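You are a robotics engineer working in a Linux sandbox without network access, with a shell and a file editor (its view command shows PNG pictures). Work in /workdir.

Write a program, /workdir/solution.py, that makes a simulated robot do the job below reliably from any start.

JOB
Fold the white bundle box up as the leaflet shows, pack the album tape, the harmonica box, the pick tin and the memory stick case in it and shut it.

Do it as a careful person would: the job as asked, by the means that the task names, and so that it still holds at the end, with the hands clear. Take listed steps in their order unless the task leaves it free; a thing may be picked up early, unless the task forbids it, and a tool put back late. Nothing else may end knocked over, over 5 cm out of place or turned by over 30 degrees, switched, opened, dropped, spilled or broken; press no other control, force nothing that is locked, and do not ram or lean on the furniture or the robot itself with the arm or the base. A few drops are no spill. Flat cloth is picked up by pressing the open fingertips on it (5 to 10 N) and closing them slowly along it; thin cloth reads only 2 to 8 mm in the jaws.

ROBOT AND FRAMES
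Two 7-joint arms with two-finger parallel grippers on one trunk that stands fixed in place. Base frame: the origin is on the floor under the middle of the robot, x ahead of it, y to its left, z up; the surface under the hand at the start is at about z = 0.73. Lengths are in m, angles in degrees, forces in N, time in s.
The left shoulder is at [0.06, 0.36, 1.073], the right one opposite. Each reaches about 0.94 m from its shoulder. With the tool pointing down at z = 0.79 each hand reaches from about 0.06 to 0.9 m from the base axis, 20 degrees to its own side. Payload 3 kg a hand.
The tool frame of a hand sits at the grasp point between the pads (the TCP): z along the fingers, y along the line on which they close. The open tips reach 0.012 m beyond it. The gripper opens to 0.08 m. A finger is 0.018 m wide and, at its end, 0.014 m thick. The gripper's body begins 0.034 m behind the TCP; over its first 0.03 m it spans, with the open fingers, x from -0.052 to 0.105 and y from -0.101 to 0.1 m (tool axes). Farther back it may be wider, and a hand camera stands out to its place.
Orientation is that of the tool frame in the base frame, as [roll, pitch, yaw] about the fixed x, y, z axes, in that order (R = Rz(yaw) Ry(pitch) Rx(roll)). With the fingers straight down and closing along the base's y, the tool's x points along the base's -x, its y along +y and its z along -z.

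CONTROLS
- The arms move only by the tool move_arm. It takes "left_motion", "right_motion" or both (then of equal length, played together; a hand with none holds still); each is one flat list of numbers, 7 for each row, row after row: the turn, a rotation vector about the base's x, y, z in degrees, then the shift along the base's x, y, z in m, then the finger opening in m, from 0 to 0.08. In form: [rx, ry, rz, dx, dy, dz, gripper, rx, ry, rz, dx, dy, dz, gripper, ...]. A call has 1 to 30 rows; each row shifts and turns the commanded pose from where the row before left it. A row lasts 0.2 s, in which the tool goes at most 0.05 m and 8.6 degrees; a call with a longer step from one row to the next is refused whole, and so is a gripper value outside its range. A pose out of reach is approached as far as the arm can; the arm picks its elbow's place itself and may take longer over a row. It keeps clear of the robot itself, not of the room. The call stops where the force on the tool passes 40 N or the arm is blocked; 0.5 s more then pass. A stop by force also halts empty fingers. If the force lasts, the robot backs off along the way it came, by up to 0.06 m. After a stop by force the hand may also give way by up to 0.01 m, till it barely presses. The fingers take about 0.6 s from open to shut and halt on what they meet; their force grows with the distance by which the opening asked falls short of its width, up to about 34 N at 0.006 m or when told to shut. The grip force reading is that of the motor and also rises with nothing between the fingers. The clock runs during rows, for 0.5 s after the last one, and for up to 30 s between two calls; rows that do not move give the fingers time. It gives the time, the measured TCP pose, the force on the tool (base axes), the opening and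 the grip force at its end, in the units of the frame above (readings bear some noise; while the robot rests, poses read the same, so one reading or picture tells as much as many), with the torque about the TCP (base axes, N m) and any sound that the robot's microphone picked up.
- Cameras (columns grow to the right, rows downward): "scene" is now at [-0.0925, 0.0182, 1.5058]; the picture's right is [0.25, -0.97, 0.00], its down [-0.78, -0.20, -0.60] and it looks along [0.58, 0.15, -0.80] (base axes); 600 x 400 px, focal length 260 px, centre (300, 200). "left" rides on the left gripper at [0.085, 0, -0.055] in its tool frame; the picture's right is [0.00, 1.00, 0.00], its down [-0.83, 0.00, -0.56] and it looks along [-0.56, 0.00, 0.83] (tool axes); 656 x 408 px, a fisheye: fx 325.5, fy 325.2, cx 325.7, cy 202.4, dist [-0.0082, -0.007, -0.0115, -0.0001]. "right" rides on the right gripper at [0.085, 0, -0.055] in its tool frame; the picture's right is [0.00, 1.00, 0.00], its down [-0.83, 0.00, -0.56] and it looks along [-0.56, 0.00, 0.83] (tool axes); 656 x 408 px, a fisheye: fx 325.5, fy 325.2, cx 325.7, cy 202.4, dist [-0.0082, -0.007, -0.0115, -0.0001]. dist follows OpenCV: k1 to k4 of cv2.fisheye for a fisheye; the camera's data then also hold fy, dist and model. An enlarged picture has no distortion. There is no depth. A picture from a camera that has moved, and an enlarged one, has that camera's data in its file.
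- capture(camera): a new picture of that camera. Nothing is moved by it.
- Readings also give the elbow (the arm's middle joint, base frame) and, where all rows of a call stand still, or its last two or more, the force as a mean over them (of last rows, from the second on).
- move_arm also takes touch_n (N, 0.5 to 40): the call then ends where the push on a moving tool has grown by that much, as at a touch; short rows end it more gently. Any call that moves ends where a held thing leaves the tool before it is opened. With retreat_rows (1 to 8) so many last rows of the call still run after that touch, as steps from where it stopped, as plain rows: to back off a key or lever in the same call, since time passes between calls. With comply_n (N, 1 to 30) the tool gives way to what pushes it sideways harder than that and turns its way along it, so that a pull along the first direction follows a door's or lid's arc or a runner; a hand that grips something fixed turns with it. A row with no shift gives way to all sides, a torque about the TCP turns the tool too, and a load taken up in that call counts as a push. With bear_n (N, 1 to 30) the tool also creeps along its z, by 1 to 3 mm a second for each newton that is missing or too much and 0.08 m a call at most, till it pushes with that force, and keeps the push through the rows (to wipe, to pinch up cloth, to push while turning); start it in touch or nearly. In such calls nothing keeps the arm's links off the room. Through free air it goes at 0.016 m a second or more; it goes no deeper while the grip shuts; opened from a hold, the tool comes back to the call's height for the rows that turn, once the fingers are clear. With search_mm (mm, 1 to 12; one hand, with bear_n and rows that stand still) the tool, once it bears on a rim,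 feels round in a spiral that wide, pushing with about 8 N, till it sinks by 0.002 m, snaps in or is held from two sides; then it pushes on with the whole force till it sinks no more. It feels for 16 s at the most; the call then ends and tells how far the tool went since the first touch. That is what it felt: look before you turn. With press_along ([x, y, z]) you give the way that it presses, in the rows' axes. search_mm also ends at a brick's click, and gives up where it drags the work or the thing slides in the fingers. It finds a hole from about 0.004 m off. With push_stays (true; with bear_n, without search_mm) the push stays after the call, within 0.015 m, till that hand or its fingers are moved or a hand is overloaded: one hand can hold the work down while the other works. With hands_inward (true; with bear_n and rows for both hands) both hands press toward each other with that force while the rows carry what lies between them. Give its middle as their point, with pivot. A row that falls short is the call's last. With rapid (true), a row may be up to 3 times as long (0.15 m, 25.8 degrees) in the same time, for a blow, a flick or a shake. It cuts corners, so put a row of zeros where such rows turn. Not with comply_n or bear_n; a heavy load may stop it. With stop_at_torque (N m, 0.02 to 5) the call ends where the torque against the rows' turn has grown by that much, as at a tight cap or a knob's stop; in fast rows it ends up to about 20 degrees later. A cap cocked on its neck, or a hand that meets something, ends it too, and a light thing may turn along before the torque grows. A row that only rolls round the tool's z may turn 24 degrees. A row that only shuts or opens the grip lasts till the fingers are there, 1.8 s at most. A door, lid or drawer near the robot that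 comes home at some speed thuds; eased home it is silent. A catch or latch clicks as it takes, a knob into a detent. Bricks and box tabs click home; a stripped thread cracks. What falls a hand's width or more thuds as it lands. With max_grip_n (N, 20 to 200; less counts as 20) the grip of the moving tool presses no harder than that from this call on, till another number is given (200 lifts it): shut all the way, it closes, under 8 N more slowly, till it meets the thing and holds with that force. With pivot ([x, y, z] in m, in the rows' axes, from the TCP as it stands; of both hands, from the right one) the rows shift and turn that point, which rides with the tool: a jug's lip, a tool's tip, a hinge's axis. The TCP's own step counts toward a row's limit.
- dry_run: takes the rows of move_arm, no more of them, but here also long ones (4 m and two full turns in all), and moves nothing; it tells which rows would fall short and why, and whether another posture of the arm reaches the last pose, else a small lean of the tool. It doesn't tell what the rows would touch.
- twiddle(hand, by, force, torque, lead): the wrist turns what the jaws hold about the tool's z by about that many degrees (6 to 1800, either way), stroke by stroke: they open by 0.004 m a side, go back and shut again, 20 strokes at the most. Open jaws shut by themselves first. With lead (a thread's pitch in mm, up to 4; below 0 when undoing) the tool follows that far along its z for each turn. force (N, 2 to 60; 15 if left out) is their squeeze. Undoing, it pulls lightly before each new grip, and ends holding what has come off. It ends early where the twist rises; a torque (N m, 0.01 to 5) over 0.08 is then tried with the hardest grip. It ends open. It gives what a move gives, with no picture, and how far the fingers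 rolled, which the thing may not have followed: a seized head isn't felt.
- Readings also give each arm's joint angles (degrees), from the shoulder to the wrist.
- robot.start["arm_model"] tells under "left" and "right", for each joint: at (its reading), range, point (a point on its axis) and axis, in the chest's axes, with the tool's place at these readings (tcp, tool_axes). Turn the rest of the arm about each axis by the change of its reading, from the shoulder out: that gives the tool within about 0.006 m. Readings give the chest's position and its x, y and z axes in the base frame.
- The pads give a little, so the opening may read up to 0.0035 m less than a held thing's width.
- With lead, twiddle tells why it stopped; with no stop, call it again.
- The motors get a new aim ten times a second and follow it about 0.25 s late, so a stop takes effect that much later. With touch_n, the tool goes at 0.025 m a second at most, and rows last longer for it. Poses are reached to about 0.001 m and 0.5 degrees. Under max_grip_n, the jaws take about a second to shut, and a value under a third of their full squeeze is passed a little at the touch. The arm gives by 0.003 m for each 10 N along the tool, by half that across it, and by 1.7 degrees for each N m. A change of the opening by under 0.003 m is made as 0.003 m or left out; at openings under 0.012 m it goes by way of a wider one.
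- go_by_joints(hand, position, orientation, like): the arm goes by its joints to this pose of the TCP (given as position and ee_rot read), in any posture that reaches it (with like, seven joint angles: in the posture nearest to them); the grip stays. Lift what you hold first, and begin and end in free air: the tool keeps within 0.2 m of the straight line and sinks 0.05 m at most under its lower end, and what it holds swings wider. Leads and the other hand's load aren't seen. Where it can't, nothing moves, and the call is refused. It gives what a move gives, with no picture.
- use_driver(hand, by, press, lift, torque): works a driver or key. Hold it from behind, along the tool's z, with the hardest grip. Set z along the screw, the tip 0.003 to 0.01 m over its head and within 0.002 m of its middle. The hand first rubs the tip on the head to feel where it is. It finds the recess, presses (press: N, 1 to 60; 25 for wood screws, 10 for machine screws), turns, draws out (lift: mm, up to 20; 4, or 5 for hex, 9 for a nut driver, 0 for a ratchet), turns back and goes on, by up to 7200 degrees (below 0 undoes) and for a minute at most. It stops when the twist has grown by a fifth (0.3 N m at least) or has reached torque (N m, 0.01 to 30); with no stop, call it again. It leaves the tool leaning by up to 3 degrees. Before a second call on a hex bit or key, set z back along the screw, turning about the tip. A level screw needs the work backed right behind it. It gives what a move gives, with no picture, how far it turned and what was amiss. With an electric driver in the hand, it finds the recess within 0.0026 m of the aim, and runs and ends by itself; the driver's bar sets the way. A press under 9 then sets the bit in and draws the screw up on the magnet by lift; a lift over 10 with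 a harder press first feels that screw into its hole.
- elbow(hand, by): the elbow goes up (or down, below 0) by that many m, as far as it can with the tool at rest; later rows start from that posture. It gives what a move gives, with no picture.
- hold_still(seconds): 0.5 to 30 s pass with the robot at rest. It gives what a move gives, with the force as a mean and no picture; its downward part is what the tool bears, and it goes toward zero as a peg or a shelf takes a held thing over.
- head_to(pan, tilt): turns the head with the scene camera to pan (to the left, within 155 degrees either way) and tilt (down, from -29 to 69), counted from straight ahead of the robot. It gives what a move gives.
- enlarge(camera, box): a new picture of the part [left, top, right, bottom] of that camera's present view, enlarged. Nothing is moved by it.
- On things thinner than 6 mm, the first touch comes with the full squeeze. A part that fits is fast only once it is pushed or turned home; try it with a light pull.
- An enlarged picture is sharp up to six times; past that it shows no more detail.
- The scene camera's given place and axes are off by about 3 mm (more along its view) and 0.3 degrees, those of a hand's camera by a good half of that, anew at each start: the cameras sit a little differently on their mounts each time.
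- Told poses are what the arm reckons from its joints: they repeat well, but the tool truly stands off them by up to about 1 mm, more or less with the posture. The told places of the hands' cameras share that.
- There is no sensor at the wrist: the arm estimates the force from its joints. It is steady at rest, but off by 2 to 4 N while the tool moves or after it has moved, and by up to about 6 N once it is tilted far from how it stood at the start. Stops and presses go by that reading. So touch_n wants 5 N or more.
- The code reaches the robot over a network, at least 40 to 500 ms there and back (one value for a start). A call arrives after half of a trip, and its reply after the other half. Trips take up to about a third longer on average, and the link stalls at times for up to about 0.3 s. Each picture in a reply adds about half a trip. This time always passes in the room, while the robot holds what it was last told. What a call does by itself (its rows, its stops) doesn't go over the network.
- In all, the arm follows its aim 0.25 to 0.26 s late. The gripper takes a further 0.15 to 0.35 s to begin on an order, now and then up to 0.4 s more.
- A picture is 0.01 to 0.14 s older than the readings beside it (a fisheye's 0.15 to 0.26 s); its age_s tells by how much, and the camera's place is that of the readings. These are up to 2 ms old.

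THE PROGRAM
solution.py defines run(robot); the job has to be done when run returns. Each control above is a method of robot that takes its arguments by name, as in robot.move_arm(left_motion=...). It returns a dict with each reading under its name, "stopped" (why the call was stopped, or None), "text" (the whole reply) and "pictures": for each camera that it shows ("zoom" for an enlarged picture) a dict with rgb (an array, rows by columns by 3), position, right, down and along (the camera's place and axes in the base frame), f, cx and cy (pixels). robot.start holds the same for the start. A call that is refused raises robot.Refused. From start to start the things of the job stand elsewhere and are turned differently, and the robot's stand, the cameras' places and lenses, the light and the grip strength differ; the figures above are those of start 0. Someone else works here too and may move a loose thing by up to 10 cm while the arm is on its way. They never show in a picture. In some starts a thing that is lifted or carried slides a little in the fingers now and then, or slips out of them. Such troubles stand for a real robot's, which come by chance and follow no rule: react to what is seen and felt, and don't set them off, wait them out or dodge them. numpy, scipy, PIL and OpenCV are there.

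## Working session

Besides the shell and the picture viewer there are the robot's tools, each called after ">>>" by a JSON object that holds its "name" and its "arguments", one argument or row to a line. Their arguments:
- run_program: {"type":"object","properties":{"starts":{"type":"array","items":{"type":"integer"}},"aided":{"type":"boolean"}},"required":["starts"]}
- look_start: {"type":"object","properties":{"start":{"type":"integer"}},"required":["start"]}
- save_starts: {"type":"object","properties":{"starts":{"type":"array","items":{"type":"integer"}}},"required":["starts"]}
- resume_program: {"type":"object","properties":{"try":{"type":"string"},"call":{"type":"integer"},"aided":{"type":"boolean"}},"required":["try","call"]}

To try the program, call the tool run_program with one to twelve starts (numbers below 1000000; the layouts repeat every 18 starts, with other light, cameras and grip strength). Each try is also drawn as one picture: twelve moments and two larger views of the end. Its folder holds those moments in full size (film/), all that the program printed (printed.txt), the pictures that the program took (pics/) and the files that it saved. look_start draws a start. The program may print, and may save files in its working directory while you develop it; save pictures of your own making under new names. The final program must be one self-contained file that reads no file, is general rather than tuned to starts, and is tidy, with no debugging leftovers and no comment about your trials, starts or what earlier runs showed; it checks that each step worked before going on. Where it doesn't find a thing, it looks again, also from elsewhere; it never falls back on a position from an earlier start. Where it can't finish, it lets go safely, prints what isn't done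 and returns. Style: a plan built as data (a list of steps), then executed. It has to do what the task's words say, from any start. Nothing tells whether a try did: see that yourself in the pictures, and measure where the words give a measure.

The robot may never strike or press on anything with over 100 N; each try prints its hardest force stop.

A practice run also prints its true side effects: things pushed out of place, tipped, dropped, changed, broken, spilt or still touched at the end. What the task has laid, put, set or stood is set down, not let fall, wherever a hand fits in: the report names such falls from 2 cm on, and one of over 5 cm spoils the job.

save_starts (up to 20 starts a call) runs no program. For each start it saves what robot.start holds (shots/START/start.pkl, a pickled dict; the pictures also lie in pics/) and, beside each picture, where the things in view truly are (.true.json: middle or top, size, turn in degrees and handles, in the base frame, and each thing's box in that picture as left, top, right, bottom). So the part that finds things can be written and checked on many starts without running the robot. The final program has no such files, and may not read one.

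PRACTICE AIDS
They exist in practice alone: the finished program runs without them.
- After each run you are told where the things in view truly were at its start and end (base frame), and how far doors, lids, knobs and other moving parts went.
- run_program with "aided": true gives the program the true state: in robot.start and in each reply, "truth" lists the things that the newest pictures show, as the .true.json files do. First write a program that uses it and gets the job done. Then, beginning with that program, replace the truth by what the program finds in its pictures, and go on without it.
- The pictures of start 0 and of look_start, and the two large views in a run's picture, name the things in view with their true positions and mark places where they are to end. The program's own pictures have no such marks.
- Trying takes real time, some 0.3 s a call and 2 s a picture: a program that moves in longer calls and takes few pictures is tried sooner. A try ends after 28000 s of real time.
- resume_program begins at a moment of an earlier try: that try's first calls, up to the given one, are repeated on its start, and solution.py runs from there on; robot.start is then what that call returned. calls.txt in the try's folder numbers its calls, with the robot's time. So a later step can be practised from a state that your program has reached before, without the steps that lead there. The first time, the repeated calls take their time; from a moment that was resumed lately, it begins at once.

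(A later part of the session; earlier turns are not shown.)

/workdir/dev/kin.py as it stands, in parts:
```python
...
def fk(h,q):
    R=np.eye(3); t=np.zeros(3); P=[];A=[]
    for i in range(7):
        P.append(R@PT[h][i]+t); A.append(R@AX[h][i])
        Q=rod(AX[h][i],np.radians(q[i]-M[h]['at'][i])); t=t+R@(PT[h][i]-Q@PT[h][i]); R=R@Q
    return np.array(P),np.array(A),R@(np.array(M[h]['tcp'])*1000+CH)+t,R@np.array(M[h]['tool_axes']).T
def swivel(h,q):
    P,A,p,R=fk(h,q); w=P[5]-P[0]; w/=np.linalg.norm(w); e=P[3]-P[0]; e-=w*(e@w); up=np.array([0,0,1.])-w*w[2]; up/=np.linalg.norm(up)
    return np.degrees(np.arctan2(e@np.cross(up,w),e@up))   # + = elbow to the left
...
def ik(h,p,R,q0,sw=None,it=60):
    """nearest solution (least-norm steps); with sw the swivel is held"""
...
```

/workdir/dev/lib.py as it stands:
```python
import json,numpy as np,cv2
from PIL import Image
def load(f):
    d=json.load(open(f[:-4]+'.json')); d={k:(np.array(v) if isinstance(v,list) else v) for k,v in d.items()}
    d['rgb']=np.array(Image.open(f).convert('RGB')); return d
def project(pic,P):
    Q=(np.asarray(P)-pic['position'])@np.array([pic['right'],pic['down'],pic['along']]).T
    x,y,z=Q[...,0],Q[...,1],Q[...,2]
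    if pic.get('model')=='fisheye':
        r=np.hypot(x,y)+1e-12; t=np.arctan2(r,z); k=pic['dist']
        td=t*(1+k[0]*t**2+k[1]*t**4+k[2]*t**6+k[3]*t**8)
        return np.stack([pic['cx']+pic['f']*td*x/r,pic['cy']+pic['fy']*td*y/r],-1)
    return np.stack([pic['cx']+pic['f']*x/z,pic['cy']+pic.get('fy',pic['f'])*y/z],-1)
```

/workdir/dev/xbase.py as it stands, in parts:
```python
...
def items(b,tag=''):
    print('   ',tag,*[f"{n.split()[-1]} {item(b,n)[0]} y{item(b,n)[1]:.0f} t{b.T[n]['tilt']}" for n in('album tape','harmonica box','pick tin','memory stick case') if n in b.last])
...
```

View /tmp/a.png

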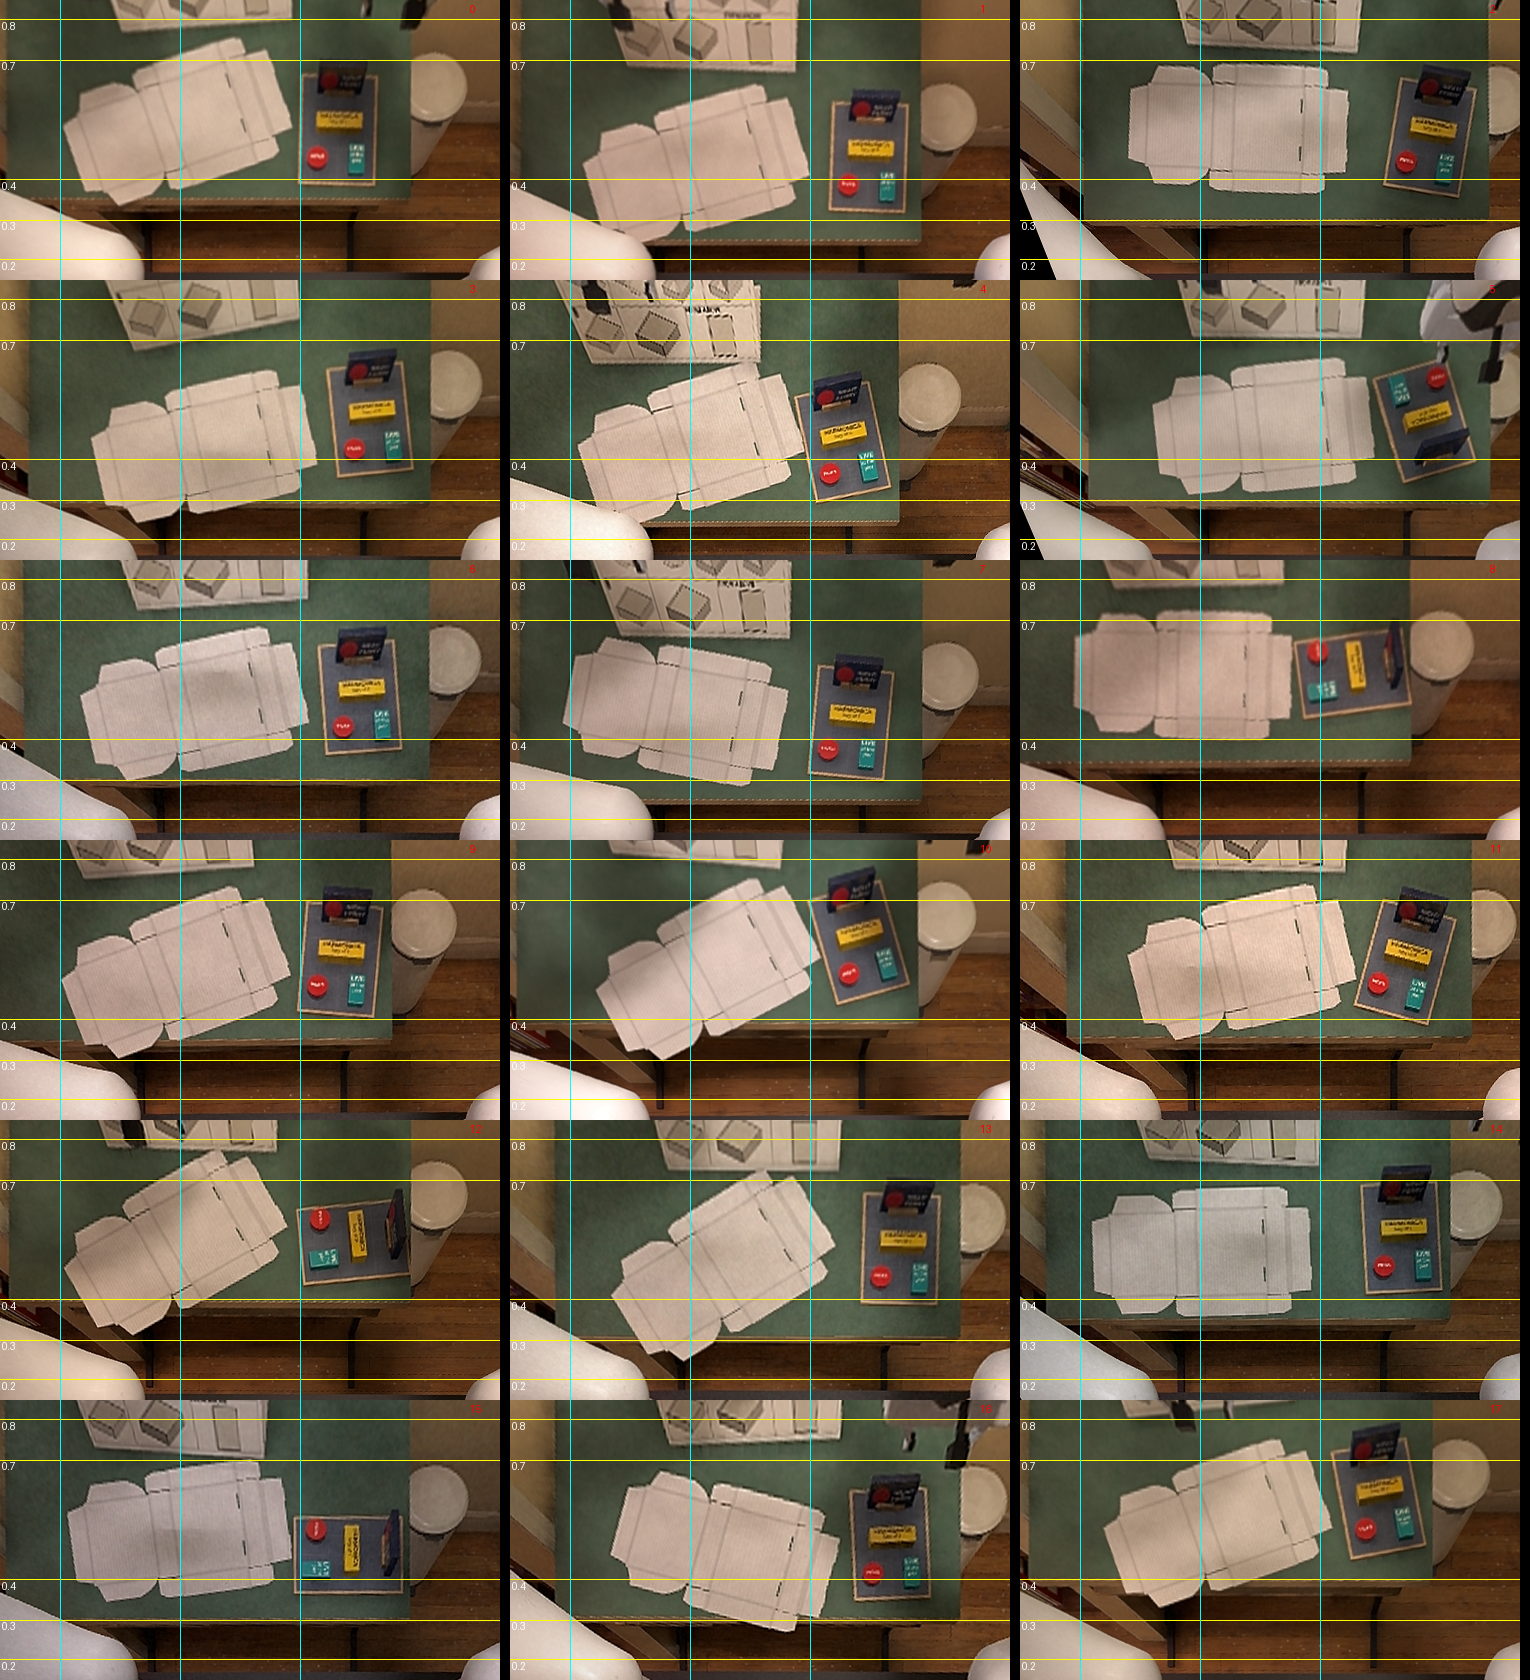

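```bash
cd /workdir; cat > /tmp/sw.py <<'E'
import sys,glob; sys.path.insert(0,'/workdir/dev')
from kin import *
from scipy.spatial.transform import Slerp
np.set_printoptions(precision=0,suppress=True,linewidth=200)
for R in sys.argv[1:]:
  f=glob.glob(f'runs/{R}_*/log.pkl')
  if not f: continue
  L=pickle.load(open(f[0],'rb')); print('==',R)
  for h in('left','right'):
    prev=None
    for r in L:
        q=np.array(r[h+'_joint angles'])
        if prev is not None and np.abs(q-prev).max()>20:
            _,_,p0,R0=fk(h,prev); _,_,p1,R1=fk(h,q); S=Slerp([0,1],Rot.from_matrix([R0,R1])); x=prev
            for k in np.linspace(0,1,15)[1:]: x,n=ik(h,p0+(p1-p0)*k,S(k).as_matrix(),x)
            print(h[0],r['t'],'sw',round(swivel(h,prev)),'->',round(swivel(h,q)),'pred',round(swivel(h,x)),q,x)
        prev=q
E
python3 /tmp/sw.py 053 065 066 072 076 077
```

```text
== 053
l 102.5 sw -6 -> -3 pred -3 [ 24.   9. -18. 140.   5.  31.   2.] [ 25.   9. -19. 140.   6.  31.   2.]
l 106.3 sw -3 -> 15 pred 0 [-68.  16.  73. 152.  -8.  23. -78.] [  16.    4.   -5.  150.   29.   26. -105.]
l 116.5 sw 15 -> 15 pred 11 [-30.  23.  34. 169.   3. -14. -91.] [-24.  22.  25. 168. -14. -14. -78.]
l 124.0 sw 13 -> 8 pred 7 [-43.  10.  56. 160.  18.  11. -96.] [ -38.    9.   52.  160.   24.   11. -100.]
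l 126.8 sw 8 -> 16 pred 15 [-23.  37.  27. 124.  -8.  27. -82.] [-20.  36.  25. 124.  -5.  27. -84.]
l 134.3 sw 13 -> 13 pred 13 [-30.  21.  38. 141.  -1.  23. -83.] [-30.  21.  38. 141.  -1.  23. -83.]
r 109.5 sw 2 -> -10 pred -4 [ 16.  23.  25. 127.  -1.  24. -50.] [ 30.  22.  12. 127.  11.  25. -58.]
r 142.6 sw -12 -> -9 pred -8 [ 38.  29.  18. 136. -11.   7. -27.] [ 39.  29.  17. 136.  -8.   7. -29.]
r 155.1 sw -5 -> -15 pred -15 [ 23.  39.  24. 124. -10.  16. -38.] [ 23.  39.  24. 124. -10.  15. -38.]
r 160.6 sw -11 -> -18 pred -18 [  9.  47.  24. 105.  -8.  30. -57.] [  8.  47.  25. 105. -10.  30. -56.]
r 171.8 sw -15 -> -1 pred 0 [ 34.  33.   3. 128.   3.  17.  33.] [ 38.  33.  -1. 128.   9.  17.  29.]
== 065
l 284.1 sw 8 -> 17 pred 16 [-64.  23.  48. 131. -26.  39. -72.] [-63.  23.  47. 131. -24.  39. -73.]
l 333.7 sw 17 -> 1 pred 8 [-19.  28.   3. 128.  -0.  28.  19.] [-33.  29.  15. 128. -14.  28.  28.]
r 272.4 sw -3 -> -3 pred -3 [38. 47.  4. 95. -5. 38. 25.] [38. 47.  4. 95. -5. 38. 25.]
r 276.8 sw -3 -> -6 pred -6 [38. 58.  7. 73. -8. 49. 12.] [38. 58.  7. 73. -8. 49. 12.]
r 287.1 sw -6 -> -15 pred -15 [ 48.  43.  23.  91. -22.  50. -25.] [ 48.  43.  23.  91. -21.  50. -25.]
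r 333.7 sw -15 -> -5 pred -4 [ 66.  48.   7.  92. -13.  38.  45.] [ 67.  48.   6.  92. -11.  37.  45.]
== 066
l 283.8 sw 8 -> 15 pred 15 [-59.  21.  44. 132. -22.  38. -53.] [-59.  21.  44. 132. -22.  38. -53.]
l 308.2 sw 17 -> 18 pred 18 [-55.  33.  34. 135. -46.  25. -62.] [-55.  33.  33. 135. -45.  24. -63.]
l 331.6 sw 18 -> 0 pred 8 [-16.  28.  -1. 128.   3.  28.  16.] [-35.  30.  17. 127. -15.  29.  29.]
r 286.8 sw -6 -> -15 pred -15 [ 49.  42.  22.  91. -21.  49. -21.] [ 49.  42.  22.  91. -20.  49. -21.]
r 331.6 sw -18 -> -5 pred -5 [ 66.  48.   7.  91. -13.  38.  46.] [ 67.  48.   6.  91. -12.  38.  45.]
== 072
l 368.8 sw 0 -> -1 pred 8 [ -2.  19.  -3. 148.  73.  38. -69.] [-30.  20.  23. 149.  66.  30. -65.]
l 383.9 sw 0 -> -26 pred -26 [ 75.  34. -49. 149.  16.  21.  18.] [ 76.  34. -49. 149.  17.  21.  18.]
l 390.3 sw -20 -> -9 pred -10 [ 46.  26. -21. 150.  32.  10.   0.] [ 46.  26. -21. 149.  32.  10.   0.]
l 406.2 sw -2 -> -6 pred -6 [  8.  23. -15. 146.  78.  45. -74.] [  8.  23. -15. 146.  78.  45. -74.]
r 357.0 sw -5 -> -22 pred -26 [ 20.  49.  29. 103. -18.  32. -69.] [ 16.  51.  34. 103. -25.  34. -65.]
r 364.5 sw -22 -> -12 pred -12 [ 14.  28.  24. 144. -12.   4. -48.] [ 14.  28.  24. 144. -12.   4. -48.]
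== 076
l 387.8 sw -26 -> -23 pred -22 [124.  23. -95. 143.   4.  52.  28.] [124.  21. -95. 143.   2.  52.  30.]
l 392.0 sw -23 -> -10 pred -11 [ 130.   11. -111.  155.   11.   32.   14.] [ 128.   12. -109.  155.   12.   32.   13.]
l 395.4 sw -10 -> 22 pred 34 [ 129.  -29. -132.  151.   53.   14.  -54.] [ 112.  -40. -126.  156.    4.    7.  -18.]
l 401.8 sw 22 -> 10 pred 8 [ 141.  -10. -106.  144.   54.   19.  -11.] [ 146.   -8. -111.  144.   57.   21.  -14.]
l 407.0 sw 10 -> -39 pred -32 [ 124.   42. -118.  152.   44.   59.  -22.] [ 130.   36. -123.  153.   38.   55.  -18.]
r 409.6 sw -12 -> -10 pred -10 [ -6.  14.  47. 147.   0.  16. -55.] [ -5.  13.  47. 147.   1.  16. -56.]
r 413.0 sw -10 -> -2 pred -2 [ -8.   6.  25. 141.  -4.  34.  15.] [ -9.   6.  26. 141.  -4.  34.  15.]
r 417.3 sw -2 -> -12 pred -14 [-11.  32.  23. 123. -25.  30. -57.] [-15.  33.  27. 122. -29.  31. -55.]
r 423.9 sw -12 -> -19 pred -16 [ -1.  32.  37. 136.   1.   9.  24.] [  6.  29.  33. 135.  17.   9.  12.]
r 430.2 sw -19 -> -9 pred -9 [ 21.  31.  17. 132.  -6.  14.  36.] [ 21.  31.  17. 132.  -6.  14.  36.]
r 441.1 sw -5 -> -7 pred -9 [ -2.  25.  16. 140. -21.  18. -56.] [ -7.  25.  20. 139. -27.  19. -52.]
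r 448.9 sw -7 -> -5 pred 0 [ 38.  35.   8. 119. -10.  26.  48.] [ 46.  35.   0. 119.  -0.  26.  42.]
r 457.7 sw -4 -> -2 pred -3 [ 19.  19.   6. 150. -10.  10.  10.] [ 16.  19.   8. 150. -14.  11.  12.]
r 465.1 sw -2 -> -8 pred -5 [ 30.  44.  11. 103. -14.  34.  20.] [ 34.  43.   8. 104.  -9.  34.  17.]
r 474.7 sw -8 -> 0 pred -1 [ 12.  16.   1. 157.  -5.   7.  21.] [ 11.  16.   2. 157.  -7.   7.  22.]
r 482.5 sw -1 -> -5 pred -3 [ 27.  39.   8. 112. -10.  30.  37.] [ 31.  39.   4. 112.  -5.  29.  34.]
r 491.5 sw -5 -> -28 pred -28 [-33.  32.  61. 153. -20.   2. -53.] [-33.  31.  61. 153. -18.   2. -55.]
== 077
l 496.1 sw -39 -> 23 pred 26 [ 112.  -27. -125.  150.   28.   22.  -37.] [ 108.  -30. -122.  151.   20.   20.  -31.]
l 504.2 sw 23 -> 17 pred 18 [ 135.  -18. -108.  145.   42.   17.  -10.] [ 135.  -18. -107.  145.   40.   17.   -9.]
l 531.2 sw 25 -> 24 pred 22 [ 160.  -36. -137.  138.  -28.    7.   48.] [ 164.  -33. -139.  139.  -15.    6.   37.]
l 538.1 sw 23 -> 26 pred 25 [ 164.  -38. -137.  130.  -50.   25.   71.] [ 164.  -38. -137.  130.  -49.   25.   71.]
l 541.3 sw 26 -> 31 pred 24 [ 130.  -32. -103.  138.  -40.   36.   61.] [ 133.  -25. -106.  139.  -29.   32.   54.]
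r 512.4 sw -27 -> -25 pred -23 [-38.  32.  51. 140. -27.  20. -61.] [-36.  30.  50. 140. -22.  19. -65.]
r 541.3 sw -24 -> -23 pred -23 [-52.  25.  70. 141. -17.  28. -65.] [-52.  25.  70. 141. -17.  28. -65.]
```

```bash
cd /workdir; ls runs | tr '\n' ' '; ls runs/066_start13 runs/066_start13/pics | head -20; python3 - <<'E'
import pickle
s=pickle.load(open('shots/3/start.pkl','rb')); print(s.keys()); print({k:(v.shape if hasattr(v,'shape') else v) for k,v in s['pictures']['left'].items()}); print(s['text'][:1500])
E
cat dev/geo0.py | head -40; for f in runs/066_start13/pics/*zoom.png; do python3 -c "
from PIL import Image; print(Image.open('$f').size)"; cat ${f%png}json; done
```

```text
002_start0 003_start0 004_start0 005_start0 006_start0 007_start0 008_start0 009_start0 010_start0 011_start0 012_start0 013_start0 014_start0 015_start0 016_start0 017_start0 018_start0 019_start0 020_start0 021_start3 022_start11 023_start11 024_start11 025_start13 026_start14 027_start6 027_start9 028_start13 029_start13 030_start13 031_start12 032_start13 033_start13 034_start13 035_start13 036_start13 037_start13 038_start13 039_start13 040_start13 041_start13 042_start13 043_start13 044_start13 045_start13 046_start13 047_start13 048_start13 049_start13 050_start13 051_start13 052_start13 053_start13 054_start13 055_start13 056_start13 057_start13 058_start13 059_start13 060_start13 061_start13 062_start13 063_start13 064_start13 065_start13 066_start13 067_start13 068_start13 069_start13 070_start5 071_start13 072_start13 073_start13 074_start13 075_start13 076_start13 077_start13 runs/066_start13:
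calls.txt
film
film.png
log.pkl
pics
printed.txt
solution.py

runs/066_start13/pics:
238_scene.json
238_scene.png
248_left.json
248_left.png
250_left.json
250_left.png
252_left.json
252_left.png
254_left.json
254_left.png
dict_keys(['stopped', 'text', 't', 'left_position', 'left_ee_rot', 'left_force', 'left_moment', 'left_opening', 'left_finger_force', 'left_joint angles', 'left_elbow', 'right_position', 'right_ee_rot', 'right_force', 'right_moment', 'right_opening', 'right_finger_force', 'right_joint angles', 'right_elbow', 'chest position', 'chest axes', 'head pan, tilt', 'pictures', 'arm_model'])
{'position': (3,), 'right': (3,), 'down': (3,), 'along': (3,), 'f': 325.5, 'cx': 325.7, 'cy': 202.4, 'fy': 325.2, 'dist': (4,), 'model': 'fisheye', 'age_s': 0.169, 'rgb': (408, 656, 3)}
t: 0.0
left_position: [0.53, 0.1906, 1.0626]
left_ee_rot: [-179.8, -0.1, -179.7]
left_force: [0.0, 0.0, 0.0]
left_moment: [0.0, 0.0, 0.0]
left_opening: 0.0801
left_finger_force: 0.2
left_joint angles: [14.9, -7.6, 4.8, 128.7, 0.9, 58.9, 19.4]
left_elbow: [0.0957, 0.3429, 1.3969]
right_position: [0.6198, -0.2723, 0.9707]
right_ee_rot: [180.0, 0.0, 180.0]
right_force: [0.0, 0.0, 0.0]
right_moment: [0.0, 0.0, 0.0]
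right_opening: 0.0801
right_finger_force: 0.0
right_joint angles: [4.3, 10.0, 4.6, 121.4, -1.0, 48.6, 9.6]
right_elbow: [0.1949, -0.343, 1.37]
chest position: [0.0, 0.0001, 1.073]
chest axes: [[1.0, 0.0004, 0.0], [-0.0004, 1.0, 0.0], [0.0, 0.0, 1.0]]
head pan, tilt: [4.4, 54.2]
import json,pickle,numpy as np,collections
A=collections.defaultdict(list)
for i in range(18):
    T={}
    for c in ('scene','left','right'):
        for t in json.load(open(f'shots/{i}/pics/000_{c}.true.json'))['things']: T[t['name']]=t
    b=T['white bundle box']; c=np.array(b['centre'][:2])
    d=np.array(T['white bundle box lid']['centre'][:2])-c if 'white bundle box lid' in T else None
    if d is None: continue
    v=d/np.linalg.norm(d); u=np.array([v[1],-v[0]]); R=np.array([u,v])
    for n,t in T.items():
        for k in ('centre','pivot','top'):
            if k in t and 'white' in n: A[n[17:],k].append(R@(np.array(t[k][:2])-c))
        for h in t.get('handles',[]): A[n[17:],'handle'].append(R@(np.array(h[:2])-c))
    if 'box leaflet' in T: print(i,T['box leaflet']['centre'],T['box leaflet']['yaw'],b['centre'])
for k in sorted(A): print(k,len(A[k]),np.round(np.mean(A[k],0)*1000,1),np.round(np.std(A[k],0)*1000,1))
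(600, 400)
{"position": [-0.0891, -0.0007, 1.5073], "right": [-0.0094, -1.0, 0.0], "down": [-0.7896, 0.0074, -0.6136], "along": [0.6136, -0.0058, -0.7896], "f": 1246.4, "cx": 824.7, "cy": 140.3, "age_s": 0.1}
```

```bash
cd /workdir; cat > /tmp/r.py <<'E'
import sys,json; sys.path.insert(0,'dev')
from lib import *
from PIL import ImageDraw
# rectify hand pictures of a start in the box frame
i=14
T={t['name']:t for c in('scene','left','right') for t in json.load(open(f'shots/{i}/pics/000_{c}.true.json'))['things']}
b=T['white bundle box']; c=np.array(b['centre'][:2]); d=np.array(T['white bundle box lid']['centre'][:2])-c; v=d/np.linalg.norm(d); u=np.array([v[1],-v[0]])
p=load(f'shots/{i}/pics/000_left.png'); print(p['position'],c)
V,U=np.meshgrid(360-np.arange(1160)*.5,180-np.arange(720)*.5)
P=c+U[...,None]/1000*u+V[...,None]/1000*v
uv=project(p,np.dstack([P,np.full_like(U,.733)])).astype(np.float32)
im=Image.fromarray(cv2.remap(p['rgb'],uv[...,0],uv[...,1],cv2.INTER_CUBIC)); im.save('/tmp/a.png')
E
python3 /tmp/r.py; ls runs/00[2-5]*/pics | head -50; ls runs/029_start13/pics
```

```text
runs/002_start0/pics:
000_left.json
000_left.png
000_right.json
000_right.png
000_scene.json
000_scene.png
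002_scene.json
002_scene.png
003_zoom.json
003_zoom.png
004_zoom.json
004_zoom.png
005_zoom.json
005_zoom.png
006_zoom.json
006_zoom.png
007_zoom.json
007_zoom.png
008_zoom.json
008_zoom.png

runs/003_start0/pics:
000_left.json
000_left.png
000_right.json
000_right.png
000_scene.json
000_scene.png
003_left.json
003_left.png
005_zoom.json
005_zoom.png
006_zoom.json
006_zoom.png
008_left.json
008_left.png
009_zoom.json
009_zoom.png
010_zoom.json
010_zoom.png
013_left.json
013_left.png
014_zoom.json
014_zoom.png
015_zoom.json
015_zoom.png
016_zoom.json
016_zoom.png

000_left.json
000_left.png
000_right.json
000_right.png
000_scene.json
000_scene.png
006_scene.json
006_scene.png
007_left.json
007_left.png
015_left.json
015_left.png
019_left.json
019_left.png
022_left.json
022_left.png
024_left.json
024_left.png
027_left.json
027_left.png
029_left.json
029_left.png
032_left.json
032_left.png
033_zoom.json
033_zoom.pngTraceback (most recent call last):
  File "/tmp/r.py", line 7, in <module>
    b=T['white bundle box']; c=np.array(b['centre'][:2]); d=np.array(T['white bundle box lid']['centre'][:2])-c; v=d/np.linalg.norm(d); u=np.array([v[1],-v[0]])
                                                                     ~^^^^^^^^^^^^^^^^^^^^^^^^
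KeyError: 'white bundle box lid'
```

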